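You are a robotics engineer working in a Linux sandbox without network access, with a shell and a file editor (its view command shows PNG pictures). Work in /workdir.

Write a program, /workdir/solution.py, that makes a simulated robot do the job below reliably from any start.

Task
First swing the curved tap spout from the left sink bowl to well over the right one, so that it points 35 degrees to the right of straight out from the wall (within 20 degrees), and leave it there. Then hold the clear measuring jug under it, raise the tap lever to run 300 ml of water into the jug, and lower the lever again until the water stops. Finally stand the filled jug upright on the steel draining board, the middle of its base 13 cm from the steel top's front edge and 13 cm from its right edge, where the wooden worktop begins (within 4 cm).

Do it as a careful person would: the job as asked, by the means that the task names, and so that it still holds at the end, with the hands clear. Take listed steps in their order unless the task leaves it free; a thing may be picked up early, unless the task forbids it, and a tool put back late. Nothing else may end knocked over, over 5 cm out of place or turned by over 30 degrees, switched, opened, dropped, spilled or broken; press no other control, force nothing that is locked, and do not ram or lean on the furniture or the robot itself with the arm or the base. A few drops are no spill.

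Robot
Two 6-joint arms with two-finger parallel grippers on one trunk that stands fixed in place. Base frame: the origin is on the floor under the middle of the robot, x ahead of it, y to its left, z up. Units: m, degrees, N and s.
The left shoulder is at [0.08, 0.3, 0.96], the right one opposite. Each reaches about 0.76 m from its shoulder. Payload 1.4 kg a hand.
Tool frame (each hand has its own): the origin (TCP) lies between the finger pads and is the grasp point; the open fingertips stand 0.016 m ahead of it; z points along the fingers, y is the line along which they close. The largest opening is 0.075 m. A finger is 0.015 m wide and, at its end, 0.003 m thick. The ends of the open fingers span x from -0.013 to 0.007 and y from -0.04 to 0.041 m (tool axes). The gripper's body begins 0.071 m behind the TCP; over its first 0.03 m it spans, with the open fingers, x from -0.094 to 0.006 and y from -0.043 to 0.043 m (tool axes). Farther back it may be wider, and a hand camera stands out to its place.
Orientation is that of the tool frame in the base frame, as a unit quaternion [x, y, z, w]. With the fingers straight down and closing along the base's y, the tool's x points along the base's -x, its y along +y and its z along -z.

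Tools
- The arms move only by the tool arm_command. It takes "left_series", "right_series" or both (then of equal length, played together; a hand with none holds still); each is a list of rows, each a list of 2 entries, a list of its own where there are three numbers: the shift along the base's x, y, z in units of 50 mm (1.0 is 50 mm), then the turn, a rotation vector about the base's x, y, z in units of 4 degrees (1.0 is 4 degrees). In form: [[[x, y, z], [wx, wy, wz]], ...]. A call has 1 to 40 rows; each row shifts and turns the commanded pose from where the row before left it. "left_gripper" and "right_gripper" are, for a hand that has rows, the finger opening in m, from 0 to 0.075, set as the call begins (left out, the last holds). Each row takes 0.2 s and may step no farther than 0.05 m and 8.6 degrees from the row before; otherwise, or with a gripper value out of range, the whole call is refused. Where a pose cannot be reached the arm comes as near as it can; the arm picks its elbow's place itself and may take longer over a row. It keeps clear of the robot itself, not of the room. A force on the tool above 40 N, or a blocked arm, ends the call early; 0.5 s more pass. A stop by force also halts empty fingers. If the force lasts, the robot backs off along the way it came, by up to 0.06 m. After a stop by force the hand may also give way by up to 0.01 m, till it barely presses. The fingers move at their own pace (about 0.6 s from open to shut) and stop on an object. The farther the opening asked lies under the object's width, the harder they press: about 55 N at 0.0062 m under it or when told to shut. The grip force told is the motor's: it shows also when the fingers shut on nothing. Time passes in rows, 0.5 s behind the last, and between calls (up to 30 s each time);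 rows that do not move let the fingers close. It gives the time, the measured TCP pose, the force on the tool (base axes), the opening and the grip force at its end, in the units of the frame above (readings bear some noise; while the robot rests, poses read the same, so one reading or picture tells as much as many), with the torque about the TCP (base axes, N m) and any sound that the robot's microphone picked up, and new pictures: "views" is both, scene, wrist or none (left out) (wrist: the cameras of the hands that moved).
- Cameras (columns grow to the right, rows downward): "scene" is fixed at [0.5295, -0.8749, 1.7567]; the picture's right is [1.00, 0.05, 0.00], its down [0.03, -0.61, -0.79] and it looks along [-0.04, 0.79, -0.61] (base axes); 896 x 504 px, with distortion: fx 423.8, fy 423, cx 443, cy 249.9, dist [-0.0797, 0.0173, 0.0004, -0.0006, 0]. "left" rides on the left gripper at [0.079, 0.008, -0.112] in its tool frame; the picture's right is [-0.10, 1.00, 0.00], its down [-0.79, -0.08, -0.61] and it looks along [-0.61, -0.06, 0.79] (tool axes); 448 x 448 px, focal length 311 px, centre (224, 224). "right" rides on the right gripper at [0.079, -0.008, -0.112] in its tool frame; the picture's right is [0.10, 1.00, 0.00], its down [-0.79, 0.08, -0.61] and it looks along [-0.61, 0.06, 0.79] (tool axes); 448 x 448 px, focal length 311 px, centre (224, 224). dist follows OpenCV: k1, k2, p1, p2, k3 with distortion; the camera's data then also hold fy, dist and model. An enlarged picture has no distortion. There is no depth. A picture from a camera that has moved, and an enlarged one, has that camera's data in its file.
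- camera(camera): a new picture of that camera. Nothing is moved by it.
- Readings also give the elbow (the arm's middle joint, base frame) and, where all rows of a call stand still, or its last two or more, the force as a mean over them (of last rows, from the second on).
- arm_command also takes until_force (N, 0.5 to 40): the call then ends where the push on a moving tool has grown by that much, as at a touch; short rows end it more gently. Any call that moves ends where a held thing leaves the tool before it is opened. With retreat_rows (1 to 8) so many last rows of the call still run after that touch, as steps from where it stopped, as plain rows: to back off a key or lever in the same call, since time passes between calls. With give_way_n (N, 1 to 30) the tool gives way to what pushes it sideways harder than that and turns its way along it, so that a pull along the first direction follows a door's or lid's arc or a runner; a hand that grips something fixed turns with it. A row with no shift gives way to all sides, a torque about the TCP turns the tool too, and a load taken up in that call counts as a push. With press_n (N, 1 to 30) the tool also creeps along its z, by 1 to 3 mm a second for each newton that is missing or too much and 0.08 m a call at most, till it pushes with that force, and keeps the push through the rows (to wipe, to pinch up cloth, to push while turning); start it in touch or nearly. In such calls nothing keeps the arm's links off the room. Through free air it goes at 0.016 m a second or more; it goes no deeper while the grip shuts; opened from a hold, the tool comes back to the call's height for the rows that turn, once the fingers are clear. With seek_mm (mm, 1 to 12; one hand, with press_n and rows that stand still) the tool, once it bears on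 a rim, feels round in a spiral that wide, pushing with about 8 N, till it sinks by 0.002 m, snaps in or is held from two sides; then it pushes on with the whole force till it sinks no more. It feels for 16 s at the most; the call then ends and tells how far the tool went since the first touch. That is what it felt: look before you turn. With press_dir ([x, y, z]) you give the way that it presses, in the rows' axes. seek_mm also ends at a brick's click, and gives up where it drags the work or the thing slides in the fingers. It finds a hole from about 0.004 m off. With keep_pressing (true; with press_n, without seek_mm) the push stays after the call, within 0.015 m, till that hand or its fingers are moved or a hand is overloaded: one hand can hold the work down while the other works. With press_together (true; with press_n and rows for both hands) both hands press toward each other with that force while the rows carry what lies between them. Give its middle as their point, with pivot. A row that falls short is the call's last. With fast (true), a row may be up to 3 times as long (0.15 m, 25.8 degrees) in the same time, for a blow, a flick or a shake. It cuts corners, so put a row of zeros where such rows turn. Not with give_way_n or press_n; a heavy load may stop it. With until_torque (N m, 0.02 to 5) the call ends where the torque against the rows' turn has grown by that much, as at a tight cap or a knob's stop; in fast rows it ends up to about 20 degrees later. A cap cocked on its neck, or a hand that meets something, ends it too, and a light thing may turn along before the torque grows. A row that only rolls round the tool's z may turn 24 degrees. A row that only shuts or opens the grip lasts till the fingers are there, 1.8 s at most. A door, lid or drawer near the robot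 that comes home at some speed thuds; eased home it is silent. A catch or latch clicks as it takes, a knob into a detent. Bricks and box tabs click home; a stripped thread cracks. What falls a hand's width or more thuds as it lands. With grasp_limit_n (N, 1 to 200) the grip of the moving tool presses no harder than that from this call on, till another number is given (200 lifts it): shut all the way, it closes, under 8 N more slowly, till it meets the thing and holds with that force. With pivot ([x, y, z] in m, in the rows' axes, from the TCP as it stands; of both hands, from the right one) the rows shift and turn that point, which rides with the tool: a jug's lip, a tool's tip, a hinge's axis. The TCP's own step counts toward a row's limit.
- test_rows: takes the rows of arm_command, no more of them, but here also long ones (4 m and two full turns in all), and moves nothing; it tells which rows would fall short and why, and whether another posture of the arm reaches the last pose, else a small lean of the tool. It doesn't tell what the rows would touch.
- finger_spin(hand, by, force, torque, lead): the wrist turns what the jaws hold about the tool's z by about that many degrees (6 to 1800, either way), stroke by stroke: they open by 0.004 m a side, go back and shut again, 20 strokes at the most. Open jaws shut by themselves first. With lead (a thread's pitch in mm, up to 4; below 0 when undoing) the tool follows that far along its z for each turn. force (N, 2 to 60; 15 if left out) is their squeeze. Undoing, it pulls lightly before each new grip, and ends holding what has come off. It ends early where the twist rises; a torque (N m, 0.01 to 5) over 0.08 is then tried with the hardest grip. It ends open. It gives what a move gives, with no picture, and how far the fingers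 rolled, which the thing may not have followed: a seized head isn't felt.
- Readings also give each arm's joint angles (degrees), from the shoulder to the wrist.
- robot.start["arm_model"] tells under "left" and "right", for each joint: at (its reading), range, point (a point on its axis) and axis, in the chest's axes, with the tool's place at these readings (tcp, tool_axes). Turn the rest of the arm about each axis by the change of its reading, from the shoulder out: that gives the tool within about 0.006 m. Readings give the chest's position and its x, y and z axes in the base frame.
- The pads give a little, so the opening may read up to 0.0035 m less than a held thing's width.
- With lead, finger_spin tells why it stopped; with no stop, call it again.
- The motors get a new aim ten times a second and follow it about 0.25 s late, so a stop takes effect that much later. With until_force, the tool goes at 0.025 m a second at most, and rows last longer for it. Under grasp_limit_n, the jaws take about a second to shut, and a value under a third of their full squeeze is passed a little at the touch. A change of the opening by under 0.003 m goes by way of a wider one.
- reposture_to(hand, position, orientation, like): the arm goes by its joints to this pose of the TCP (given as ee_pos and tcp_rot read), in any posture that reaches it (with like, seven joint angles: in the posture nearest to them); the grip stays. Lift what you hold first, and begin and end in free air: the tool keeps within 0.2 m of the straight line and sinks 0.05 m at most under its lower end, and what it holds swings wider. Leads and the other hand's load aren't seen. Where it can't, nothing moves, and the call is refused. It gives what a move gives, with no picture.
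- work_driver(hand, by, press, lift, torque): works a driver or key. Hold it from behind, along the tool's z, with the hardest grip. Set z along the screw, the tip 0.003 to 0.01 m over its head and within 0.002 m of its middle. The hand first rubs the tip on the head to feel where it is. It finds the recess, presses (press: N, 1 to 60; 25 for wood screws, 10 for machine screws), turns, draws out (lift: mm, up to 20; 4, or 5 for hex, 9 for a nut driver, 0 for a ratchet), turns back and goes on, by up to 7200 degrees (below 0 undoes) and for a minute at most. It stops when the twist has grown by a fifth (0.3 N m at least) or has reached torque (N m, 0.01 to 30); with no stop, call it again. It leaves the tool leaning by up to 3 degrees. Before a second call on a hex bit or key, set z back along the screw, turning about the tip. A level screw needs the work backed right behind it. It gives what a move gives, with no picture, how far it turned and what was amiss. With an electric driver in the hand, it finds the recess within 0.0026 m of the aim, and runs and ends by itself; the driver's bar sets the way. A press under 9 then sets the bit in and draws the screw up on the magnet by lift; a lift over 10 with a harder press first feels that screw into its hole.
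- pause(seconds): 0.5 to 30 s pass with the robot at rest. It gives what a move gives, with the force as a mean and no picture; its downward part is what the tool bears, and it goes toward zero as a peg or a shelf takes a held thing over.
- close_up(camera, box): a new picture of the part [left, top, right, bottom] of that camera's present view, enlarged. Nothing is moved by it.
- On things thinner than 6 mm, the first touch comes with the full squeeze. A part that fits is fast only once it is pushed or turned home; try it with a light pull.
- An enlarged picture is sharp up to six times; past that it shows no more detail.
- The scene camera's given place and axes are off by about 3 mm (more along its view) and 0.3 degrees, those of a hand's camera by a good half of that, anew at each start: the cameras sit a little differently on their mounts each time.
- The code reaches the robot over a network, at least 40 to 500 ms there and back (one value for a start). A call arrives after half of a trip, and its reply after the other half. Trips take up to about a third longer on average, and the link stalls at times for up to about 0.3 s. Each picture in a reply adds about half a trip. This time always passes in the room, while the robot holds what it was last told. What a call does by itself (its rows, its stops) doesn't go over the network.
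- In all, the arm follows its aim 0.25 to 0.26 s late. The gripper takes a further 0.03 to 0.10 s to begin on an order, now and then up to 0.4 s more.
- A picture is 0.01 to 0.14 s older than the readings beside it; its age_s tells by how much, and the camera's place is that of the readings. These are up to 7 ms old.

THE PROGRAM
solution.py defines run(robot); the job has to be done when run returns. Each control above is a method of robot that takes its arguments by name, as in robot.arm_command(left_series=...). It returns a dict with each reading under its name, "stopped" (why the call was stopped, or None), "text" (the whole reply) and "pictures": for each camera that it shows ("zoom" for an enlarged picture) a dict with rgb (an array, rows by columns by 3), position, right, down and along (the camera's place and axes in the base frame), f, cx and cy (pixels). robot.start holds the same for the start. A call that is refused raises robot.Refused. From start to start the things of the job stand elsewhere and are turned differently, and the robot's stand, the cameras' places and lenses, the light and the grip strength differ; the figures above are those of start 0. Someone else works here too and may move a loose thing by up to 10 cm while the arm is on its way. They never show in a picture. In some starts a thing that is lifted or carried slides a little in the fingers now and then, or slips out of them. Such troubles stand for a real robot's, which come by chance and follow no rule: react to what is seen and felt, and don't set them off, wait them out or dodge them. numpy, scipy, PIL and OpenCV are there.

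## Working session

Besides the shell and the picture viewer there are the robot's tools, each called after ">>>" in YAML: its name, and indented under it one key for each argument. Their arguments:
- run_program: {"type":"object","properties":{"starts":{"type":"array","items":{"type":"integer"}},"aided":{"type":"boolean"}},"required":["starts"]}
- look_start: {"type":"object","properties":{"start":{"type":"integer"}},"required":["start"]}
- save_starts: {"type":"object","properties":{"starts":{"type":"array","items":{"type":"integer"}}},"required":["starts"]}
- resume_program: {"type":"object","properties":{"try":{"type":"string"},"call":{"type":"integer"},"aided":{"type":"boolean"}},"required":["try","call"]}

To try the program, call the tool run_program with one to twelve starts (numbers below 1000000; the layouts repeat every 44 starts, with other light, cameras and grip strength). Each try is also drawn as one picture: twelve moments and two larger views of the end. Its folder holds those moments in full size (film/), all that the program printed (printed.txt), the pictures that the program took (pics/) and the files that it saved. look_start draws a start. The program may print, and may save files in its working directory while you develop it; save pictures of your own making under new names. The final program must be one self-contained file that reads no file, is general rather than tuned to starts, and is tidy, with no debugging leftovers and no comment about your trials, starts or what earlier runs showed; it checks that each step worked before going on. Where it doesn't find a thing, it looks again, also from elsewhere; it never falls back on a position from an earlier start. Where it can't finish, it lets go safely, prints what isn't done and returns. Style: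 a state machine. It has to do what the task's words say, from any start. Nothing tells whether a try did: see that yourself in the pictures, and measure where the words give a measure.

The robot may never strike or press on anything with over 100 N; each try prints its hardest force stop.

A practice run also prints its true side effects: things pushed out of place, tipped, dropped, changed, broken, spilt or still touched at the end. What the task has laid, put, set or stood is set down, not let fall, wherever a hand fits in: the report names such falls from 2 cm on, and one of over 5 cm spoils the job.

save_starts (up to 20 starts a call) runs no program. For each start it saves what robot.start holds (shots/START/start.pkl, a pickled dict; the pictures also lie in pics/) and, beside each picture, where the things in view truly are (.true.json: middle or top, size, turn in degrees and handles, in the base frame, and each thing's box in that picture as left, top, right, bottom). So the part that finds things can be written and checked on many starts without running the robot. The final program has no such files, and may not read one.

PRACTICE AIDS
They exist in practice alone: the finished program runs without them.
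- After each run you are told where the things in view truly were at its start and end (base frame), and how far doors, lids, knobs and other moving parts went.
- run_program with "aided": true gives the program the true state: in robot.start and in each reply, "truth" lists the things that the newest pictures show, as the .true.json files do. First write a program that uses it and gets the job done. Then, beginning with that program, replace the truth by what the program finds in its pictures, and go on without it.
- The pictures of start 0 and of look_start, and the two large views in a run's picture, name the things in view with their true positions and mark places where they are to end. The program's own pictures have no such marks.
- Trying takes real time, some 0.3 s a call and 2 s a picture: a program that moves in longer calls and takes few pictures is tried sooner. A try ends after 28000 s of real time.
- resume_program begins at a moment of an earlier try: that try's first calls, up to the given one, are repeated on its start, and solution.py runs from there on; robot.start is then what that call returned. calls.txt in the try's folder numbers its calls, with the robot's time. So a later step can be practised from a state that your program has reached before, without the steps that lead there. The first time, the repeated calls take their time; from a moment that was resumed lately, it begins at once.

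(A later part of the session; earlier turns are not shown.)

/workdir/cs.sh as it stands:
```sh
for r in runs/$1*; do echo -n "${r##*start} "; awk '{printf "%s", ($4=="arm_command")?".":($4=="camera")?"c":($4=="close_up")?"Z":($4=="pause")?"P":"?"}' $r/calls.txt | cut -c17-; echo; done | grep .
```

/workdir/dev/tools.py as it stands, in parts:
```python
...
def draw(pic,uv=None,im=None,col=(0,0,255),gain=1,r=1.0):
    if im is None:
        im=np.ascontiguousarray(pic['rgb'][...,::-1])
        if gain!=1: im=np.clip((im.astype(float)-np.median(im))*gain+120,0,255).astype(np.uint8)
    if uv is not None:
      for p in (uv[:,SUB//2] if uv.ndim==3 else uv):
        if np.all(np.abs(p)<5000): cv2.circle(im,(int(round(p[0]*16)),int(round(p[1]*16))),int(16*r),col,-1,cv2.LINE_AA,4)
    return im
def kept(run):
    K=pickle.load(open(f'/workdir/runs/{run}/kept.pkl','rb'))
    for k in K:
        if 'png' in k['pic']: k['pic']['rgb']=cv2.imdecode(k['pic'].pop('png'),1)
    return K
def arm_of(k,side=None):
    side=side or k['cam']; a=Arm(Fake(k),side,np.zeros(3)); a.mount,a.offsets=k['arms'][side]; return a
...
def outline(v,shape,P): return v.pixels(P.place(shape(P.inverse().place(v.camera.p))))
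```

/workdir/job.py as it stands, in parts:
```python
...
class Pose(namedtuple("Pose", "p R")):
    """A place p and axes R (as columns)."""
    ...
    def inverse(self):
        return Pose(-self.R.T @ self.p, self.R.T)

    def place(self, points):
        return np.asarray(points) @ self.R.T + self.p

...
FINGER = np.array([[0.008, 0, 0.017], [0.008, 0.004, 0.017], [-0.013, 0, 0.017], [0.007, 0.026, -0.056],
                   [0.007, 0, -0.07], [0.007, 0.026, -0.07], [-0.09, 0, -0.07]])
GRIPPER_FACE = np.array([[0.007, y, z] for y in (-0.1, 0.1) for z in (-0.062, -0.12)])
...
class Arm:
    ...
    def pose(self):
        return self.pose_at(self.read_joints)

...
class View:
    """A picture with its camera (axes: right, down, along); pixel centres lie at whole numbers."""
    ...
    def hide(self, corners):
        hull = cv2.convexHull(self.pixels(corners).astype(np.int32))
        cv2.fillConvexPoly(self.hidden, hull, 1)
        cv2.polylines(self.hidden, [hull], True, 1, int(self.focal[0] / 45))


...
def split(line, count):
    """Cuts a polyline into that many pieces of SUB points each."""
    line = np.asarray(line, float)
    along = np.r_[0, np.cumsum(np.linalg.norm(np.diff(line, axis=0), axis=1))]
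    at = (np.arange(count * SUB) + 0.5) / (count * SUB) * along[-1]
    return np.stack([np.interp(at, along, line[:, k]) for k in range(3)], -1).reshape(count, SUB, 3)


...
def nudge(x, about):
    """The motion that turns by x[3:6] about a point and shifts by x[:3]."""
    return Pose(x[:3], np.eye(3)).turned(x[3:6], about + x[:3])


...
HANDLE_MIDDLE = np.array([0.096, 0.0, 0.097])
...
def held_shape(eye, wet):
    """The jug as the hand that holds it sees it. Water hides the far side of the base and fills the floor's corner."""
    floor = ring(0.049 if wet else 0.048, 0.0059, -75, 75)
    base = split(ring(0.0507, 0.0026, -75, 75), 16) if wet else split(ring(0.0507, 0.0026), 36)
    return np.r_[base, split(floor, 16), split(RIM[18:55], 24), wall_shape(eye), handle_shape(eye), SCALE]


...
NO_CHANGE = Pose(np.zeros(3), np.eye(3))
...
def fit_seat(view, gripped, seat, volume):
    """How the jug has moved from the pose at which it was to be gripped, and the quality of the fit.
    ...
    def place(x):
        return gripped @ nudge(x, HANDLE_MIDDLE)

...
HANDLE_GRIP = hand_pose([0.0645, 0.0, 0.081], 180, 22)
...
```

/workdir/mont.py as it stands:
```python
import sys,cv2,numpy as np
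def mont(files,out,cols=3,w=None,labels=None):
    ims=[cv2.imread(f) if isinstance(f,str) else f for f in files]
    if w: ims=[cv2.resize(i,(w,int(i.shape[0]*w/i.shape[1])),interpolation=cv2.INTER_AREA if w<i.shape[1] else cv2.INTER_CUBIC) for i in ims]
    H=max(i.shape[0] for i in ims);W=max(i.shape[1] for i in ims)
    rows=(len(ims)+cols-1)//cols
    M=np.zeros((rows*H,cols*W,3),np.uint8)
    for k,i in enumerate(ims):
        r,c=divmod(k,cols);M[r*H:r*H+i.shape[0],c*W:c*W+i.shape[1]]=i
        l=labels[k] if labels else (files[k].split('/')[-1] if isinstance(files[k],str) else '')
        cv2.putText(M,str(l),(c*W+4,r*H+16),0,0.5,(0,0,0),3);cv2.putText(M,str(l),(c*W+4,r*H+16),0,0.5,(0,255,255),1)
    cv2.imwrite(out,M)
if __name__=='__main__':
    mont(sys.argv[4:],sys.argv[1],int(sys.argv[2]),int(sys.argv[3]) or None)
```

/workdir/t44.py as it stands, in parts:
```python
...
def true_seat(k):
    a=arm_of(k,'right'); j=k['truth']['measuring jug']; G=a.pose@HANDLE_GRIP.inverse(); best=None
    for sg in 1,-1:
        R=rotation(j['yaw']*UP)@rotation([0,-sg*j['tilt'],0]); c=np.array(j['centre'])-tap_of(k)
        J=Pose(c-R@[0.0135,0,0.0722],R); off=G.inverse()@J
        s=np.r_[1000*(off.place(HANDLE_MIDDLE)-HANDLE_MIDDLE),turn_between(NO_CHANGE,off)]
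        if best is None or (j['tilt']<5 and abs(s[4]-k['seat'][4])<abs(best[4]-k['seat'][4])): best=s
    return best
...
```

>>> run_program:
  starts: [247,248,249,250,251,252,253,254,255,256,257]

```text
start 247: the program ran to its end; ended at 209 s after 103 calls; force stops 0; side effects: none; picture: runs/052_start247/film.png
truly, at the start (base frame, m): tap spout middle [0.753, 0.364, 1.173], turned to -45.0 degrees (shut 35.0, open -45.0); measuring jug middle [0.48, -0.192, 0.969], turned 77.0 degrees; steel draining board top [0.515, -0.17, 0.897], turned -90.0 degrees; power button middle [0.331, -0.363, 0.79], slid to -0.0 (shut 0.0, open 0.002)
truly, at the end (base frame, m): tap spout middle [0.747, 0.298, 1.173], turned to 34.1 degrees (shut 35.0, open -45.0); measuring jug middle [0.423, -0.219, 0.969], turned 169.0 degrees; steel draining board top [0.515, -0.17, 0.897], turned -90.0 degrees; tap lever middle [0.791, 0.387, 1.007], turned to -0.0 degrees (shut 0.0, open 32.0)
truly, parts that move: tap spout turns from 35 (shut) to -45 (open) degrees: -45 at the start, -45 to 34.1 on the way, 34.1 at the end; power button slides from 0 (shut) to 2 (open) mm: -0 at the start, -0 to -0 on the way, -0 at the end; tap lever turns from 0 (shut) to 32 (open) degrees: 0 at the start, 0 to 19.1 on the way, -0 at the end; tap mixer knob turns from 0 (shut) to 60 (open) degrees: 0 at the start, -1.7 to 0 on the way, -1.6 at the end
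Done. Water seen in the jug: 294 ml.

start 248: the program ran to its end; ended at 203 s after 93 calls; force stops 0; side effects: none; picture: runs/052_start248/film.png
truly, at the start (base frame, m): tap spout middle [0.753, 0.114, 1.173], turned to -45.0 degrees (shut 35.0, open -45.0); measuring jug middle [0.594, -0.443, 0.969], turned -140.0 degrees; steel draining board top [0.515, -0.42, 0.897], turned -90.0 degrees; power button middle [0.331, -0.614, 0.79], slid to -0.0 (shut 0.0, open 0.002)
truly, at the end (base frame, m): tap spout middle [0.747, 0.049, 1.173], turned to 33.4 degrees (shut 35.0, open -45.0); measuring jug middle [0.424, -0.461, 0.969], turned 134.0 degrees; steel draining board top [0.515, -0.42, 0.897], turned -90.0 degrees
truly, parts that move: tap spout turns from 35 (shut) to -45 (open) degrees: -45 at the start, -45 to 33.4 on the way, 33.4 at the end; power button slides from 0 (shut) to 2 (open) mm: -0 at the start, -0 to -0 on the way, -0 at the end; tap lever turns from 0 (shut) to 32 (open) degrees: 0 at the start, 0 to 18.7 on the way, -0 at the end; tap mixer knob turns from 0 (shut) to 60 (open) degrees: 0 at the start, -1.7 to 0 on the way, -1 at the end
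Done. Water seen in the jug: 295 ml.

start 249: the program ran to its end; ended at 173 s after 83 calls; force stops 0; side effects: none; picture: runs/052_start249/film.png
truly, at the start (base frame, m): tap spout middle [0.753, 0.264, 1.173], turned to -45.0 degrees (shut 35.0, open -45.0); measuring jug middle [0.532, -0.24, 0.969], turned 145.0 degrees; steel draining board top [0.515, -0.27, 0.897], turned -90.0 degrees; power button middle [0.331, -0.463, 0.79], slid to -0.0 (shut 0.0, open 0.002); tumbler middle [0.52, -0.71, 0.946], turned -90.0 degrees
truly, at the end (base frame, m): tap spout middle [0.747, 0.199, 1.173], turned to 33.8 degrees (shut 35.0, open -45.0); measuring jug middle [0.426, -0.314, 0.969], turned 153.0 degrees; steel draining board top [0.515, -0.27, 0.897], turned -90.0 degrees; tap lever middle [0.792, 0.287, 1.007], turned to -0.0 degrees (shut 0.0, open 32.0)
truly, parts that move: tap spout turns from 35 (shut) to -45 (open) degrees: -45 at the start, -45 to 33.8 on the way, 33.8 at the end; power button slides from 0 (shut) to 2 (open) mm: -0 at the start, -0 to -0 on the way, -0 at the end; tap lever turns from 0 (shut) to 32 (open) degrees: 0 at the start, 0 to 18.6 on the way, -0 at the end; tap mixer knob turns from 0 (shut) to 60 (open) degrees: 0 at the start, -2 to 0 on the way, -1.9 at the end
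Done. Water seen in the jug: 295 ml.

start 250: the program ran to its end; ended at 168 s after 75 calls; force stops 0; side effects: none; picture: runs/052_start250/film.png
truly, at the start (base frame, m): tap spout middle [0.753, 0.164, 1.173], turned to -45.0 degrees (shut 35.0, open -45.0); measuring jug middle [0.414, -0.447, 0.969], turned 161.0 degrees; steel draining board top [0.515, -0.37, 0.897], turned -90.0 degrees; power button middle [0.331, -0.564, 0.79], slid to -0.0 (shut 0.0, open 0.002)
truly, at the end (base frame, m): tap spout middle [0.747, 0.098, 1.173], turned to 34.8 degrees (shut 35.0, open -45.0); measuring jug middle [0.424, -0.412, 0.969], turned 141.0 degrees; steel draining board top [0.515, -0.37, 0.897], turned -90.0 degrees
truly, parts that move: tap spout turns from 35 (shut) to -45 (open) degrees: -45 at the start, -45 to 34.8 on the way, 34.8 at the end; power button slides from 0 (shut) to 2 (open) mm: -0 at the start, -0 to -0 on the way, -0 at the end; tap lever turns from 0 (shut) to 32 (open) degrees: 0 at the start, 0 to 18.7 on the way, -0 at the end; tap mixer knob turns from 0 (shut) to 60 (open) degrees: 0 at the start, -2 to 0 on the way, -1.8 at the end
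Done. Water seen in the jug: 296 ml.

start 251: the program ran to its end; ended at 247 s after 107 calls; force stops 0; side effects: none; picture: runs/052_start251/film.png
truly, at the start (base frame, m): tap spout middle [0.753, 0.364, 1.173], turned to -45.0 degrees (shut 35.0, open -45.0); measuring jug middle [0.496, -0.14, 0.969], turned 36.0 degrees; steel draining board top [0.515, -0.17, 0.897], turned -90.0 degrees; power button middle [0.331, -0.363, 0.79], slid to -0.0 (shut 0.0, open 0.002); tumbler middle [0.52, -0.61, 0.946], turned -90.0 degrees; mug middle [0.48, -0.77, 0.947], turned 150.0 degrees
truly, at the end (base frame, m): tap spout middle [0.747, 0.298, 1.173], turned to 34.7 degrees (shut 35.0, open -45.0); measuring jug middle [0.419, -0.221, 0.969], turned 170.0 degrees; steel draining board top [0.515, -0.17, 0.897], turned -90.0 degrees; tap lever middle [0.791, 0.387, 1.007], turned to -0.0 degrees (shut 0.0, open 32.0)
truly, parts that move: tap spout turns from 35 (shut) to -45 (open) degrees: -45 at the start, -45 to 34.7 on the way, 34.7 at the end; power button slides from 0 (shut) to 2 (open) mm: -0 at the start, -0 to -0 on the way, -0 at the end; tap lever turns from 0 (shut) to 32 (open) degrees: 0 at the start, 0 to 18.3 on the way, -0 at the end; tap mixer knob turns from 0 (shut) to 60 (open) degrees: 0 at the start, -0.9 to 0.1 on the way, -0.9 at the end
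Done. Water seen in the jug: 299 ml.

start 252: the program ran to its end; ended at 308 s after 125 calls; force stops 0; side effects: none; picture: runs/052_start252/film.png
truly, at the start (base frame, m): tap spout middle [0.753, 0.114, 1.173], turned to -45.0 degrees (shut 35.0, open -45.0); measuring jug middle [0.539, -0.405, 0.969], turned -69.0 degrees; steel draining board top [0.515, -0.42, 0.897], turned -90.0 degrees; power button middle [0.331, -0.614, 0.79], slid to -0.0 (shut 0.0, open 0.002)
truly, at the end (base frame, m): tap spout middle [0.746, 0.05, 1.173], turned to 32.2 degrees (shut 35.0, open -45.0); measuring jug middle [0.425, -0.462, 0.969], turned 133.0 degrees; steel draining board top [0.515, -0.42, 0.897], turned -90.0 degrees
truly, parts that move: tap spout turns from 35 (shut) to -45 (open) degrees: -45 at the start, -45 to 32.2 on the way, 32.2 at the end; power button slides from 0 (shut) to 2 (open) mm: -0 at the start, -0 to -0 on the way, -0 at the end; tap lever turns from 0 (shut) to 32 (open) degrees: 0 at the start, 0 to 18.6 on the way, -0 at the end; tap mixer knob turns from 0 (shut) to 60 (open) degrees: 0 at the start, -2.1 to 0.9 on the way, 0.6 at the end
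Done. Water seen in the jug: 300 ml.

start 253: the program ran to its end; ended at 189 s after 92 calls; force stops 0; side effects: none; picture: runs/052_start253/film.png
truly, at the start (base frame, m): tap spout middle [0.753, 0.364, 1.173], turned to -45.0 degrees (shut 35.0, open -45.0); measuring jug middle [0.451, -0.108, 0.969], turned -76.0 degrees; steel draining board top [0.515, -0.17, 0.897], turned -90.0 degrees; power button middle [0.331, -0.363, 0.79], slid to -0.0 (shut 0.0, open 0.002); tumbler middle [0.52, -0.61, 0.946], turned -90.0 degrees; mug middle [0.48, -0.77, 0.947], turned 150.0 degrees
truly, at the end (base frame, m): tap spout middle [0.747, 0.299, 1.173], turned to 33.9 degrees (shut 35.0, open -45.0); measuring jug middle [0.425, -0.219, 0.969], turned 170.0 degrees; steel draining board top [0.515, -0.17, 0.897], turned -90.0 degrees; tap lever middle [0.79, 0.387, 1.007], turned to -0.0 degrees (shut 0.0, open 32.0)
truly, parts that move: tap spout turns from 35 (shut) to -45 (open) degrees: -45 at the start, -45 to 33.9 on the way, 33.9 at the end; power button slides from 0 (shut) to 2 (open) mm: -0 at the start, -0 to -0 on the way, -0 at the end; tap lever turns from 0 (shut) to 32 (open) degrees: 0 at the start, 0 to 18.8 on the way, -0 at the end; tap mixer knob turns from 0 (shut) to 60 (open) degrees: 0 at the start, 0 to 0.3 on the way, 0.2 at the end
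Done. Water seen in the jug: 297 ml.

start 254: the program ran to its end; ended at 202 s after 98 calls; force stops 0; side effects: jug tipped; picture: runs/052_start254/film.png
truly, at the start (base frame, m): tap spout middle [0.753, 0.164, 1.173], turned to -45.0 degrees (shut 35.0, open -45.0); measuring jug middle [0.451, -0.463, 0.969], turned 98.0 degrees; steel draining board top [0.515, -0.37, 0.897], turned -90.0 degrees; power button middle [0.331, -0.564, 0.79], slid to -0.0 (shut 0.0, open 0.002)
truly, at the end (base frame, m): tap spout middle [0.748, 0.097, 1.173], turned to 35.7 degrees (shut 35.0, open -45.0); measuring jug middle [0.42, -0.447, 0.959], turned -147.0 degrees; steel draining board top [0.515, -0.37, 0.897], turned -90.0 degrees; tap lever middle [0.79, 0.187, 1.007], turned to 0.0 degrees (shut 0.0, open 32.0); sponge cloth middle [0.797, -0.271, 0.899]; tap mixer knob middle [0.79, 0.193, 0.96], turned to 0.0 degrees (shut 0.0, open 60.0); scouring sponge middle [0.857, -0.247, 0.924]; bottle cap middle [0.863, 0.064, 1.07], turned -43.0 degrees; bottle cap middle [0.895, 0.124, 1.064], turned -52.0 degrees; dish soap bottle middle [0.863, 0.064, 0.987], turned -43.0 degrees
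truly, parts that move: tap spout turns from 35 (shut) to -45 (open) degrees: -45 at the start, -45 to 35.7 on the way, 35.7 at the end; power button slides from 0 (shut) to 2 (open) mm: -0 at the start, -0 to -0 on the way, -0 at the end; tap lever turns from 0 (shut) to 32 (open) degrees: 0 at the start, 0 to 0 on the way, 0 at the end; tap mixer knob turns from 0 (shut) to 60 (open) degrees: 0 at the start, 0 to 0 on the way, 0 at the end
Can't go on: inspect jug was tried too often.
Not done: running 300 ml into the jug; standing the jug at its place on the board. Water seen in the jug: 0 ml.

start 255: the program ran to its end; ended at 234 s after 106 calls; force stops 0; side effects: none; picture: runs/052_start255/film.png
truly, at the start (base frame, m): tap spout middle [0.753, 0.364, 1.173], turned to -45.0 degrees (shut 35.0, open -45.0); measuring jug middle [0.583, -0.175, 0.969], turned 28.0 degrees; steel draining board top [0.515, -0.17, 0.897], turned -90.0 degrees; power button middle [0.331, -0.363, 0.79], slid to -0.0 (shut 0.0, open 0.002)
truly, at the end (base frame, m): tap spout middle [0.747, 0.299, 1.173], turned to 33.4 degrees (shut 35.0, open -45.0); measuring jug middle [0.423, -0.219, 0.969], turned 168.0 degrees; steel draining board top [0.515, -0.17, 0.897], turned -90.0 degrees; tap lever middle [0.79, 0.387, 1.007], turned to -0.0 degrees (shut 0.0, open 32.0)
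truly, parts that move: tap spout turns from 35 (shut) to -45 (open) degrees: -45 at the start, -45 to 33.4 on the way, 33.4 at the end; power button slides from 0 (shut) to 2 (open) mm: -0 at the start, -0 to -0 on the way, -0 at the end; tap lever turns from 0 (shut) to 32 (open) degrees: 0 at the start, 0 to 19 on the way, -0 at the end; tap mixer knob turns from 0 (shut) to 60 (open) degrees: 0 at the start, -0.9 to 0 on the way, -0.6 at the end
Done. Water seen in the jug: 304 ml.

start 256: the program ran to its end; ended at 371 s after 151 calls; force stops 0; side effects: none; picture: runs/052_start256/film.png
truly, at the start (base frame, m): tap spout middle [0.753, 0.214, 1.173], turned to -45.0 degrees (shut 35.0, open -45.0); measuring jug middle [0.584, -0.427, 0.971], turned 33.0 degrees; steel draining board top [0.515, -0.32, 0.897], turned -90.0 degrees; power button middle [0.331, -0.514, 0.79], slid to -0.0 (shut 0.0, open 0.002)
truly, at the end (base frame, m): tap spout middle [0.748, 0.148, 1.173], turned to 34.8 degrees (shut 35.0, open -45.0); measuring jug middle [0.423, -0.36, 0.969], turned 144.0 degrees; steel draining board top [0.515, -0.32, 0.897], turned -90.0 degrees
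truly, parts that move: tap spout turns from 35 (shut) to -45 (open) degrees: -45 at the start, -45 to 34.8 on the way, 34.8 at the end; power button slides from 0 (shut) to 2 (open) mm: -0 at the start, -0 to -0 on the way, -0 at the end; tap lever turns from 0 (shut) to 32 (open) degrees: 0 at the start, 0 to 18.9 on the way, -0 at the end; tap mixer knob turns from 0 (shut) to 60 (open) degrees: 0 at the start, -1 to 0 on the way, -0.9 at the end
Done. Water seen in the jug: 302 ml.

start 257: the program ran to its end; ended at 268 s after 109 calls; force stops 0; side effects: none; picture: runs/052_start257/film.png
truly, at the start (base frame, m): tap spout middle [0.753, 0.264, 1.173], turned to -45.0 degrees (shut 35.0, open -45.0); measuring jug middle [0.488, -0.213, 0.969], turned -38.0 degrees; steel draining board top [0.515, -0.27, 0.897], turned -90.0 degrees; power button middle [0.331, -0.463, 0.79], slid to -0.0 (shut 0.0, open 0.002); tumbler middle [0.52, -0.71, 0.946], turned -90.0 degrees
truly, at the end (base frame, m): tap spout middle [0.748, 0.198, 1.173], turned to 34.8 degrees (shut 35.0, open -45.0); measuring jug middle [0.423, -0.318, 0.969], turned 157.0 degrees; steel draining board top [0.515, -0.27, 0.897], turned -90.0 degrees; tap lever middle [0.791, 0.287, 1.007], turned to -0.0 degrees (shut 0.0, open 32.0)
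truly, parts that move: tap spout turns from 35 (shut) to -45 (open) degrees: -45 at the start, -45 to 34.8 on the way, 34.8 at the end; power button slides from 0 (shut) to 2 (open) mm: -0 at the start, -0 to -0 on the way, -0 at the end; tap lever turns from 0 (shut) to 32 (open) degrees: 0 at the start, 0 to 18.5 on the way, -0 at the end; tap mixer knob turns from 0 (shut) to 60 (open) degrees: 0 at the start, -1 to 0 on the way, -1 at the end
Done. Water seen in the jug: 294 ml.
```

View /workdir/runs/052_start254/film.png

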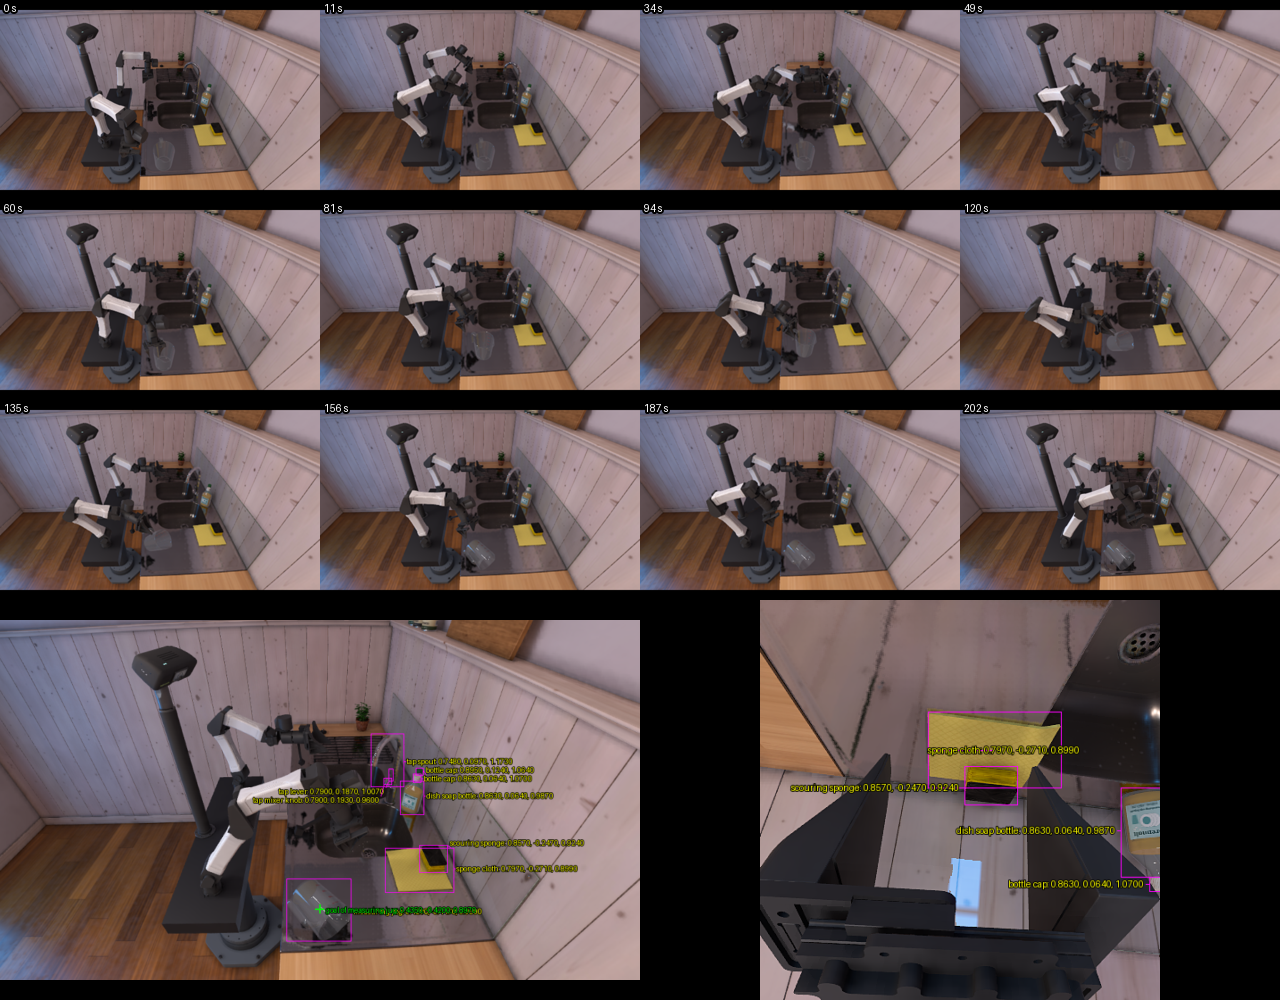

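```bash
cd /workdir; sh cs.sh 05[12]; sed -n 17,70p runs/052_start254/calls.txt | cut -c1-100 | awk '{printf "%s | ", $0} NR%4==0{print ""}'; ls runs/052_start254/pics | tr '\n' ' '; cat t61.py
```

```text
236 c.Z.cZ.cZ..........cZ.cZ.........cZ.cZ..c.c.c..c..c.c.c....PcZ.PcZ.PcZ....PcZ.c.c.....cZ.
237 .Z.cZ.cZ...c.c.c..c..c.c.c......PcZ.PcZ.PcZ....PcZ.c.c.....cZ.
238 .Z.cZ.cZ..c.c.c..c..c.c.c....PcZ.PcZ.PcZ....PcZ.c.c.....cZ.
239 .Z.cZ.cZ..........cZ.cZ.........cZ.cZ..c.c.c..c..c.c.c.....PcZ.PcZ.PcZ....PcZ.c.c.....cZ.
240 .Z.cZ.cZ..c.c.c..c..c.c.c....PcZ.PcZ.PcZ.....PcZ.c.c.....cZ.
241 .Z.cZ.cZ.cZ.cZ.cZ..........cZ.cZ.........cZ.cZ...c.c.c..c..c.c.c....PcZ.PcZ.PcZ....PcZ.c.c.....cZ.
242 .Z.cZ.cZ..........cZ.cZ.........cZ.cZ...c.c.c..c..c.c.c.....PcZ.PcZ.PcZ....PcZ.c.c.....cZ.
243 .Z.cZ.cZ..........cZ.cZ...c.c.c...c..c.c.c....PcZ.PcZ.PcZ....PcZ.c..c.......cZ.
244 .Z.cZ.cZ..........cZ.cZ...c.c.c..c..c.c.c....PcZ.PcZ.PcZ....PcZ.c.c......cZ.
245 .Z.cZ.cZ.........cZ.cZ.........cZ.cZ..c.c.c..c..c.c.c....PcZ.PcZ.PcZ....PcZ.c.c......cZ.
246 .Z.cZ.cZ.cZ.cZ.........cZ.cZ...c.c.c..c..c.c.c....PcZ.PcZ.PcZ....PcZ.c.c.....cZ.
247 .Z.cZ.cZ.........cZ.cZ.........cZ.cZ..c.c.c..c..c.c.c....PcZ.PcZ.PcZ....PcZ.c.c.....cZ.
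248 c.Z.cZ.cZ..........cZ.cZ...c.c.c..c..c.c.c....PcZ.PcZ.PcZ....PcZ.c.c......cZ.
249 .Z.cZ.cZ.cZ.cZ..c.c.c...c..c.c.c.....PcZ.PcZ.PcZ....PcZ.c.c.....cZ.
250 .Z.cZ.cZ..c.c.c..c..c.c.c....PcZ.PcZ.PcZ....PcZ.c.c.....cZ.
251 .Z.cZ.cZ.........cZ.cZ.........cZ.cZ..c.c.c....c..c.c.c....PcZ.PcZ.PcZ....PcZ.c..c......cZ.
252 c.Z.cZ.cZ..........cZ.cZ.........cZ.cZ...c.cc.c.....cZ.cZ..c.c.c..c..c.c.c....PcZ.PcZ.PcZ....PcZ.c.c......cZ.
253 .Z.cZ.cZ..........cZ.cZ..c.c.c...c..c.c.c....PcZ.PcZ.PcZ....PcZ.c..c.....cZ.
254 .Z.cZ.cZ.........cZ.cZ..c.c.cc.c...cc.c...cc.c........cZ.cZ.Z.cZ.cZ.cZ.cZ.cZ.cZ.cZ
255 .Z.cZ.cZ..........cZ.cZ.........cZ.cZ..c.c.c..c..c.c.c....PcZ.PcZ.PcZ....PcZ.c..c......cZ.
256 .Z.cZ.cZ..........cZ.cZ..........cZ.cZ...c.c.cc.c.....cZ.cZ...c.c.c..c..c.c.c....PcZ.PcZ.PcPc....PcPc.c.c......cZ.cZ...c.PcZc.c.....cZ.
257 .Z.cZ.cZ.........cZ.cZ.........cZ.cZ.cZ.cZ..c.c.c..c..c.c.c....PcZ.PcZ.PcZ....PcZ.c.c.....cZ.
17 44.1 s arm_command | 18 44.4 s close_up | 19 48.9 s arm_command | 20 49.2 s camera | 
21 49.9 s close_up | 22 54.8 s arm_command | 23 55.1 s camera | 24 55.8 s close_up | 
25 58.0 s arm_command | 26 60.4 s arm_command | 27 62.2 s arm_command | 28 64.1 s arm_command | 
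29 67.7 s arm_command | 30 69.8 s arm_command | 31 71.5 s arm_command | 32 74.8 s arm_command | 
33 77.0 s arm_command | 34 77.3 s camera | 35 78.1 s close_up | 36 81.5 s arm_command | 
37 81.8 s camera | 38 82.5 s close_up | 39 88.9 s arm_command | 40 90.7 s arm_command | 
41 91.0 s camera | 42 94.4 s arm_command | 43 94.7 s camera | 44 102.3 s arm_command | 
45 102.7 s camera | 46 103.8 s camera | 47 112.3 s arm_command | 48 112.6 s camera | 
49 115.3 s arm_command | 50 117.4 s arm_command | 51 119.8 s arm_command | 52 120.1 s camera | 
53 121.1 s camera | 54 124.6 s arm_command | 55 124.9 s camera | 56 127.5 s arm_command | 
57 129.2 s arm_command | 58 131.3 s arm_command | 59 131.6 s camera | 60 132.7 s camera | 
61 135.3 s arm_command | 62 135.6 s camera | 63 138.1 s arm_command | 64 139.8 s arm_command | 
65 141.6 s arm_command | 66 143.3 s arm_command | 67 148.6 s arm_command | 68 150.5 s arm_command | 
69 156.3 s arm_command | 70 158.7 s arm_command | 000_left.json 000_left.png 000_right.json 000_right.png 000_scene.json 000_scene.png 001_scene.json 001_scene.png 003_left.json 003_left.png 006_right.json 006_right.png 009_left.json 009_left.png 011_left.json 011_left.png 021_left.json 021_left.png 023_zoom.json 023_zoom.png 026_right.json 026_right.png 027_zoom.json 027_zoom.png 030_right.json 030_right.png 031_zoom.json 031_zoom.png 044_right.json 044_right.png 045_zoom.json 045_zoom.png 048_right.json 048_right.png 049_zoom.json 049_zoom.png 053_right.json 053_right.png 056_right.json 056_right.png 059_right.json 059_right.png 060_right.json 060_right.png 063_right.json 063_right.png 068_right.json 068_right.png 069_right.json 069_right.png 071_right.json 071_right.png 076_right.json 076_right.png 077_right.json 077_right.png 080_right.json 080_right.png 091_right.json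 091_right.png 092_zoom.json 092_zoom.png 094_right.json 094_right.png 095_zoom.json 095_zoom.png 098_zoom.json 098_zoom.png 100_right.json 100_right.png 101_zoom.json 101_zoom.png 103_right.json 103_right.png 105_zoom.json 105_zoom.png 107_right.json 107_right.png 108_zoom.json 108_zoom.png 111_right.json 111_right.png 112_zoom.json 112_zoom.png 114_right.json 114_right.png 115_zoom.json 115_zoom.png 117_right.json 117_right.png 118_zoom.json 118_zoom.png 121_right.json 121_right.png 122_zoom.json 122_zoom.png import sys,glob,cv2,numpy as np,os
r=sys.argv[1]; z=[f for f in sorted(glob.glob(f'runs/{r}/pics/*.png')) if 'right' in f or 'zoom' in f][int(sys.argv[2]):]
ims=[]
for f in z:
    im=cv2.resize(cv2.imread(f),(200,200),interpolation=cv2.INTER_AREA); cv2.putText(im,os.path.basename(f)[:3],(3,195),0,.45,(0,255,255),1); ims.append(im)
while len(ims)%8: ims.append(0*ims[0])
cv2.imwrite('v/a.png',np.vstack([np.hstack(ims[i:i+8]) for i in range(0,len(ims),8)]))
```

```bash
cd /workdir; cat > t66.py <<'E'
import sys,glob,cv2,numpy as np,os
r=sys.argv[1]; ims=[]
for n in sys.argv[2:]:
    f=glob.glob(f'runs/{r}/pics/{int(n):03d}_*.png')[0]
    im=cv2.resize(cv2.imread(f),(320,320),interpolation=cv2.INTER_AREA); im=(255*(im/255)**.7).astype(np.uint8); cv2.putText(im,n,(3,315),0,.5,(0,255,255),1); ims.append(im)
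while len(ims)%4: ims.append(0*ims[0])
cv2.imwrite('v/a.png',np.vstack([np.hstack(ims[i:i+4]) for i in range(0,len(ims),4)]))
E
python3 t66.py 052_start254 53 56 59 63 68 71 76 80; ls runs/052_start254/film
```

```text
00_0s.png
01_11s.png
02_34s.png
03_49s.png
04_60s.png
05_81s.png
06_94s.png
07_120s.png
08_135s.png
09_156s.png
10_187s.png
11_202s.png
```

View /workdir/v/a.png

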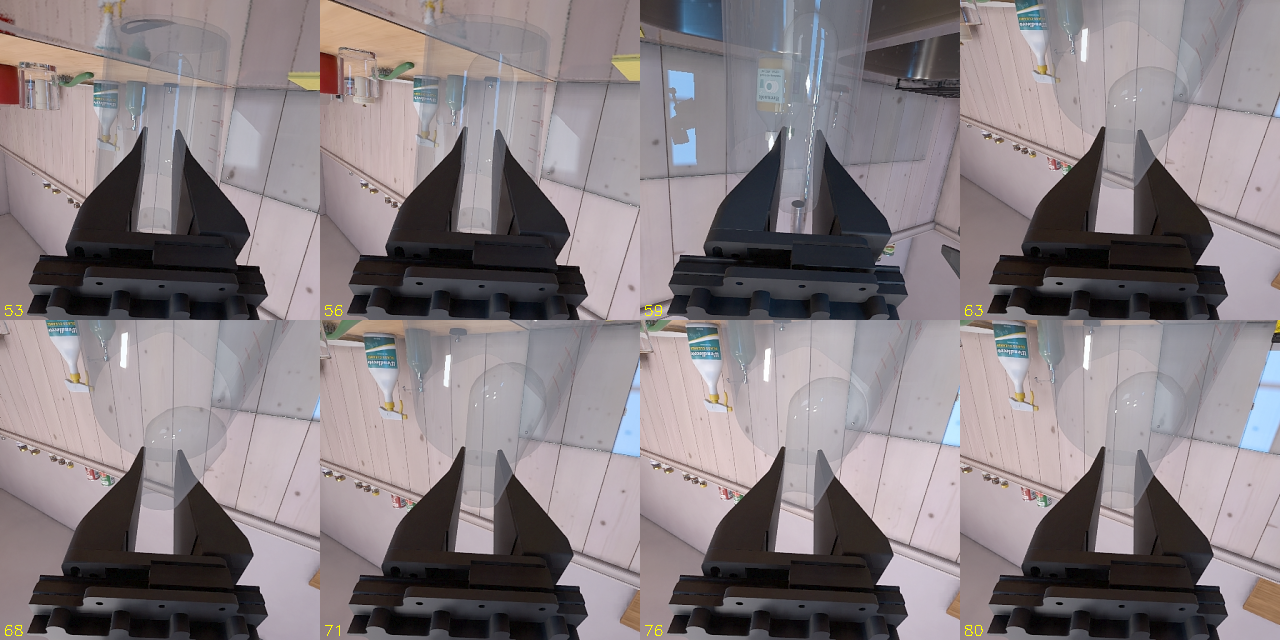

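```bash
cd /workdir; cat t44.py | head -20; cat > t67.py <<'E'
# true seat changes between consecutive held looks
import sys; sys.path.insert(0,'dev')
from tools import *
from t44 import true_seat
def one(run):
    out=[]; last=None
    for k in pickle.load(open(f'runs/{run}/kept.pkl','rb')):
        if k['held'] is None: last=None; continue
        if k['zoom'] or k['cam']!='right' or 'measuring jug' not in k['truth']: continue
        s=true_seat(k); p=arm_of(k).pose.p
        if last is not None: out.append((run,k['n'],last[2],k['tag'].split('/')[0],np.linalg.norm(p-last[1]),(p-last[1])[1],(s-last[0])[2],(s-last[0])[4],k['volume']))
        last=s,p,k['tag'].split('/')[0]
    return out
runs=[r for r in sorted(os.listdir('runs')) if any(r.startswith(a) for a in sys.argv[1:]) and os.path.exists(f'runs/{r}/kept.pkl')]
R=Pool(2).map(one,runs)
for o in R:
    big=[f"{'out' if r[5]>.2 else 'back' if r[5]<-.2 else r[3][:4]}{'W' if r[8] else ''}({r[4]*100:.0f}cm) {r[6]:.0f}mm {r[7]:.0f}d" for r in o if abs(r[6])>6 or abs(r[7])>5]
    if big: print(o[0][0],' | '.join(big))
A=sum(R,[])
for name,sel in ('out',[r for r in A if r[5]>.2]),('back',[r for r in A if r[5]<-.2]): print(name,len(sel),'z',np.percentile([r[6] for r in sel],[0,10,25,50,90]).round(1),'tip',np.percentile([r[7] for r in sel],[0,10,25,50,90]).round(1))
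E
python3 t67.py 035 036 037 038 040 044 045 049
```

```text
# true seat of the held jug over time (tilt assumed away from handle)
import sys; sys.path.insert(0,'dev')
from tools import *
def true_seat(k):
    a=arm_of(k,'right'); j=k['truth']['measuring jug']; G=a.pose@HANDLE_GRIP.inverse(); best=None
    for sg in 1,-1:
        R=rotation(j['yaw']*UP)@rotation([0,-sg*j['tilt'],0]); c=np.array(j['centre'])-tap_of(k)
        J=Pose(c-R@[0.0135,0,0.0722],R); off=G.inverse()@J
        s=np.r_[1000*(off.place(HANDLE_MIDDLE)-HANDLE_MIDDLE),turn_between(NO_CHANGE,off)]
        if best is None or (j['tilt']<5 and abs(s[4]-k['seat'][4])<abs(best[4]-k['seat'][4])): best=s
    return best
if __name__=='__main__':
  for run in sys.argv[1:]:
    print(run)
    for k in kept(run):
        if k['held'] is not None and k['cam']=='right' and not k['zoom'] and 'measuring jug' in k['truth']:
            print(k['n'],k['tag'][:22].ljust(22),'true',true_seat(k).round(),'had',(k['seat']*[1e3,1e3,1e3,1,1,1]).round(),k['read']['right_finger_gap'],k['truth']['measuring jug']['tilt'])
035_start12 hold(3cm) -11mm -9d | out(35cm) -10mm 2d | hold(13cm) 8mm -2d | backW(44cm) 4mm -6d
035_start27 hold(3cm) -7mm 4d
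035_start28 hold(14cm) 3mm -7d | backW(44cm) -1mm -6d
035_start29 out(23cm) -11mm -13d | back(45cm) 1mm -10d
035_start31 hold(4cm) -6mm 2d | hold(13cm) 7mm -2d
035_start32 hold(3cm) -11mm -5d | fill(1cm) 7mm -4d
035_start33 hold(3cm) -12mm -6d | stan(7cm) -6mm -14d
036_start10 out(30cm) -6mm 3d
036_start2 fill(0cm) 6mm -4d
036_start3 hold(3cm) -8mm 4d
036_start4 out(38cm) -6mm 4d
037_start34 out(32cm) -9mm 4d | fill(1cm) 7mm -3d
037_start35 out(29cm) -9mm 2d | hold(12cm) 15mm -11d | fill(1cm) -11mm 10d | backW(45cm) 8mm 0d
037_start36 hold(3cm) -7mm 4d
037_start40 backW(43cm) 4mm -13d
037_start41 hold(13cm) 8mm -4d
037_start42 out(32cm) -8mm 3d | fill(0cm) 7mm -3d
040_start102 out(29cm) -10mm 4d | hold(14cm) 9mm -7d
040_start45 out(31cm) -16mm 5d | hold(13cm) 13mm -8d
040_start50 out(29cm) -9mm 3d | fill(1cm) 7mm -4d
040_start65 fill(0cm) 6mm -4d | fillW(1cm) -1mm -5d
040_start67 out(34cm) -16mm 5d | hold(12cm) 6mm -5d | fill(1cm) 8mm -4d | backW(44cm) 8mm 0d
040_start71 backW(44cm) 9mm 1d
044_start44 out(35cm) -8mm 3d
044_start47 fill(0cm) 7mm -4d
044_start48 fill(0cm) 7mm -3d
044_start49 out(30cm) -3mm -11d | out(34cm) -7mm 4d | fillW(1cm) -0mm -16d | takeW(6cm) -19mm -11d
044_start51 fill(0cm) 8mm -4d
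044_start53 hold(13cm) 6mm -3d
044_start54 fill(0cm) 8mm -5d
044_start57 fill(1cm) 6mm -4d
045_start49 hold(3cm) -7mm 3d | out(30cm) -5mm -17d
045_start59 fillW(1cm) -7mm 4d | leavW(1cm) 6mm -5d | backW(44cm) 9mm 1d
045_start60 out(30cm) -12mm 5d | backW(43cm) 2mm -6d
049_start47 hold(4cm) -9mm -12d | out(35cm) 3mm -9d | backW(45cm) 0mm -6d
049_start49 out(30cm) 1mm -6d | fill(0cm) 7mm -4d
049_start51 hold(4cm) -39mm 3d | stan(0cm) 9mm -6d | stan(8cm) 21mm -16d
049_start52 hold(20cm) -4mm -18d | hold(13cm) -6mm 3d | fill(0cm) 7mm -4d
049_start62 out(36cm) -7mm 3d
out 61 z [-16.   -9.4  -6.   -3.7  -0.1] tip [-17.3  -4.4  -1.3   1.2   3.7]
back 62 z [-2.8  0.6  2.   2.9  5.3] tip [-12.5  -3.3  -1.1   0.1   0.8]
```

```bash
cd /workdir; cat runs/052_start254/pics/059_right.json; echo; cat runs/052_start254/pics/023_zoom.json; echo; for r in 252 256; do ls runs/052_start$r/pics | grep png | sed 's/.png//; s/_right/r/; s/_zoom/z/; s/_left/l/' | tr '\n' ' '; echo; done
```

```text
{"position": [0.3778, -0.1403, 0.9917], "right": [-0.5197, 0.8483, -0.1017], "down": [-0.2798, -0.0565, 0.9584], "along": [0.8072, 0.5265, 0.2667], "f": 311.0, "cx": 224.0, "cy": 224.0, "age_s": 0.038}
{"position": [0.4077, -0.9276, 1.727], "right": [0.9994, -0.0346, 0.0], "down": [-0.021, -0.6069, -0.7945], "along": [0.0275, 0.794, -0.6073], "f": 801.4, "cx": 326.9, "cy": -20.0, "age_s": 0.034}
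000l 000r 000_scene 001_scene 003l 006r 009l 011l 022l 025z 027r 028z 031r 032z 047r 048z 051r 052z 065r 066z 069r 070z 075r 078r 079r 082r 090r 091z 093r 094z 098r 100r 103r 106r 110l 112l 115l 121r 122z 126r 127z 131r 132z 139r 140z 142r 145r 153r 154z 
000l 000r 000_scene 001_scene 003l 006r 009l 011l 021l 024z 026r 028z 030r 031z 047r 048z 051r 052z 067r 068z 071r 072z 077r 080r 083r 084r 087r 095r 096z 098r 099z 104r 106r 109r 112r 116l 118l 120l 127r 128z 132r 133z 136r 139r 146r 148r 150r 153r 161r 162z 165r 166z 170r 174r 175z 176r 178r 185r 186z 
```

```bash
cd /workdir; cat > dev/rawview.py <<'E'
from tools import *
import json
def raw(run,n,gap=.0187):
    """view in a frame where the tool is at its read pose"""
    f=glob.glob(f'/workdir/runs/{run}/pics/{int(n):03d}_*.png')[0]; pic=json.load(open(f[:-3]+'json')); pic['rgb']=cv2.imread(f)[...,::-1]
    v=View(pic,NO_CHANGE)
    s=pickle.load(open('/workdir/shots/0/start.pkl','rb')); c=View(s['pictures']['right'],NO_CHANGE).camera
    T=Pose(np.array(s['right_ee_pos']),Rotation.from_quat(s['right_tcp_rot']).as_matrix())
    hand=v.camera@c.inverse()@T
    for side in 1,-1: v.hide(hand.place((FINGER+[0,gap/2,0])*[1,side,1]))
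    v.hide(hand.place(GRIPPER_FACE)); return pic,v,hand
E
cat > t68.py <<'E'
import sys; sys.path.insert(0,'dev')
from rawview import *
S=np.array([1e3,1e3,1e3,1,1,1]); ims=[]
for run,ns in ('052_start254',(53,56,59,60)),('052_start252',(75,78,79,82)),('052_start256',(77,80,83,84,87,104,112,(127,95),(132,225),(136,300),(139,300),(150,300),(153,300))):
    seat=np.array([-.0045,0,-.002,0,0,0])
    for n in ns:
        n,vol=n if isinstance(n,tuple) else (n,0)
        if n==104: seat=np.array([-.0045,0,-.002,0,0,0])
        pic,v,hand=raw(run,n); g=hand@HANDLE_GRIP.inverse(); x,q=fit_seat(v,g,seat,vol); print(run,n,round(q,2),(x*S).round())
        if q>.1: seat=x
        if n in (59,78,82,83,87,136):
            im=draw(pic,outline(v,lambda e:held_shape(e,vol>0),g@nudge(x,HANDLE_MIDDLE)),gain=2.2); cv2.putText(im,str(n),(3,325),0,.5,(0,255,255),1); ims.append(im[:330])
cv2.imwrite('v/a.png',np.vstack([np.hstack(ims[i:i+3]) for i in (0,3)]))
E
python3 t68.py
```

```text
052_start254 53 0.22 [-6. -0. -3. -0.  1.  1.]
052_start254 56 0.26 [-6. -0. -2.  0.  1.  1.]
052_start254 59 0.15 [-10.   1. -17.   0. -14.  -3.]
052_start254 60 0.17 [-10.  -0. -20.   0. -12.  -4.]
052_start252 75 0.19 [-5. -0.  1.  0.  2.  0.]
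052_start252 78 0.19 [-6.  0. -8. -0. -8.  1.]
052_start252 79 0.2 [-6.  0. -8. -0. -8.  1.]
052_start252 82 0.24 [ -6.  -0.  -9.  -0. -11.   0.]
052_start256 77 0.2 [-7.  1. -1. -0.  2. -0.]
052_start256 80 0.23 [-7.  0. -1.  0.  2. -1.]
052_start256 83 0.15 [-15.   0. -16.   0. -12.  -3.]
052_start256 84 0.15 [-15.  -0. -16.   0. -12.  -3.]
052_start256 87 0.24 [-15.   1.  -8.   1. -15.  -3.]
052_start256 104 0.18 [-8.  1. -1.  1.  2. -1.]
052_start256 112 0.2 [-9.  1.  0.  0. -1. -1.]
052_start256 127 0.26 [-9.  1.  0.  0. -2. -1.]
052_start256 132 0.28 [-10.   1.  -0.   0.  -2.  -1.]
052_start256 136 0.15 [-13.   1.  -1.   1. -16.  -1.]
052_start256 139 0.16 [-12.   1.   0.   0. -16.  -1.]
052_start256 150 0.16 [-12.   1.   1.   1. -16.  -1.]
052_start256 153 0.24 [-14.   1.   0.   1. -16.  -1.]
```

View /workdir/v/a.png

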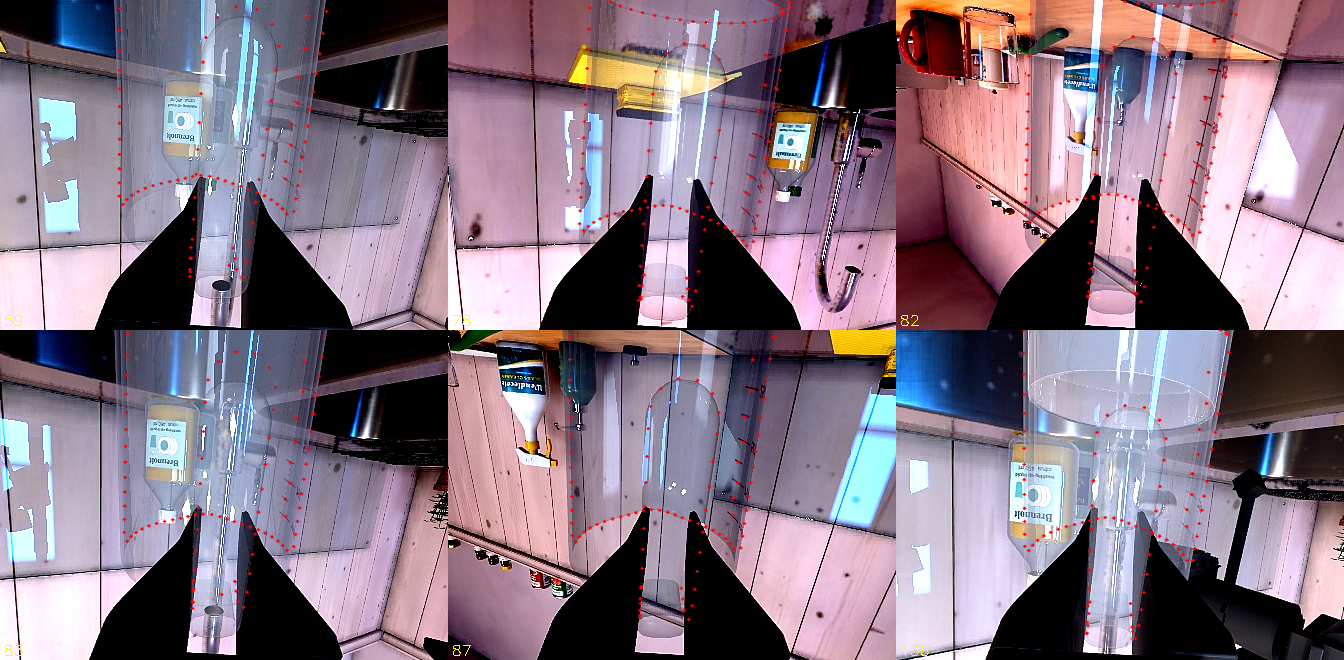

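```bash
cd /workdir; cat > solution.py <<'E'
def run(robot):
    s=robot.start
    print({k:v for k,v in s.items() if (k.startswith('right') or k=='stopped' or 'reach' in k) and 'torque' not in k and 'allow' not in k})
    r=robot.close_up(camera='scene',box=[280,230,500,450])
    print([{k:v for k,v in t.items() if k in('centre','yaw','tilt','foot_top_z')} for t in r['truth'] if 'jug' in t['name']])
E
```

```text
(no output)
```

>>> resume_program:
  try: "052_start254"
  call: 47
  aided: true

```text
start 254: the program ran to its end; ended at 113 s after 1 calls; force stops 0; side effects: jug tipped; jug is still touched; picture: runs/053_start254/film.png
truly, at the start (base frame, m): tap spout middle [0.753, 0.164, 1.173], turned to -45.0 degrees (shut 35.0, open -45.0); measuring jug middle [0.451, -0.463, 0.969], turned 98.0 degrees; steel draining board top [0.515, -0.37, 0.897], turned -90.0 degrees; power button middle [0.331, -0.564, 0.79], slid to -0.0 (shut 0.0, open 0.002)
truly, at the end (base frame, m): tap spout middle [0.748, 0.097, 1.173], turned to 35.7 degrees (shut 35.0, open -45.0); measuring jug middle [0.415, -0.373, 0.992], turned 151.0 degrees; steel draining board top [0.515, -0.37, 0.897], turned -90.0 degrees; tap lever middle [0.79, 0.187, 1.007], turned to 0.0 degrees (shut 0.0, open 32.0); tap mixer knob middle [0.79, 0.193, 0.96], turned to 0.0 degrees (shut 0.0, open 60.0); bottle cap middle [0.863, 0.064, 1.07], turned -43.0 degrees; bottle cap middle [0.895, 0.124, 1.064], turned -52.0 degrees; dish soap bottle middle [0.863, 0.064, 0.987], turned -43.0 degrees; sponge cloth middle [0.797, -0.271, 0.899]
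truly, parts that move: tap spout turns from 35 (shut) to -45 (open) degrees: -45 at the start, -45 to 35.7 on the way, 35.7 at the end; power button slides from 0 (shut) to 2 (open) mm: -0 at the start, -0 to -0 on the way, -0 at the end; tap lever turns from 0 (shut) to 32 (open) degrees: 0 at the start, 0 to 0 on the way, 0 at the end; tap mixer knob turns from 0 (shut) to 60 (open) degrees: 0 at the start, 0 to 0 on the way, 0 at the end
{'stopped': None, 'right_ee_pos': [0.3937, -0.3704, 1.0673], 'right_tcp_rot': [0.231, 0.714, -0.163, 0.641], 'right_wrist_force': [2.0, 1.2, 0.7], 'right_finger_gap': 0.021, 'right_finger_force': 56.8, 'right_joint angles': [3.5, -33.3, 0.0, 145.6, -13.5, 125.4, 8.8], 'right_elbow': [-0.0652, -0.3071, 1.1782]}
[{'centre': [0.415, -0.373, 0.992], 'yaw': 151.0, 'tilt': 41, 'foot_top_z': [0.874, 1.11]}]
```

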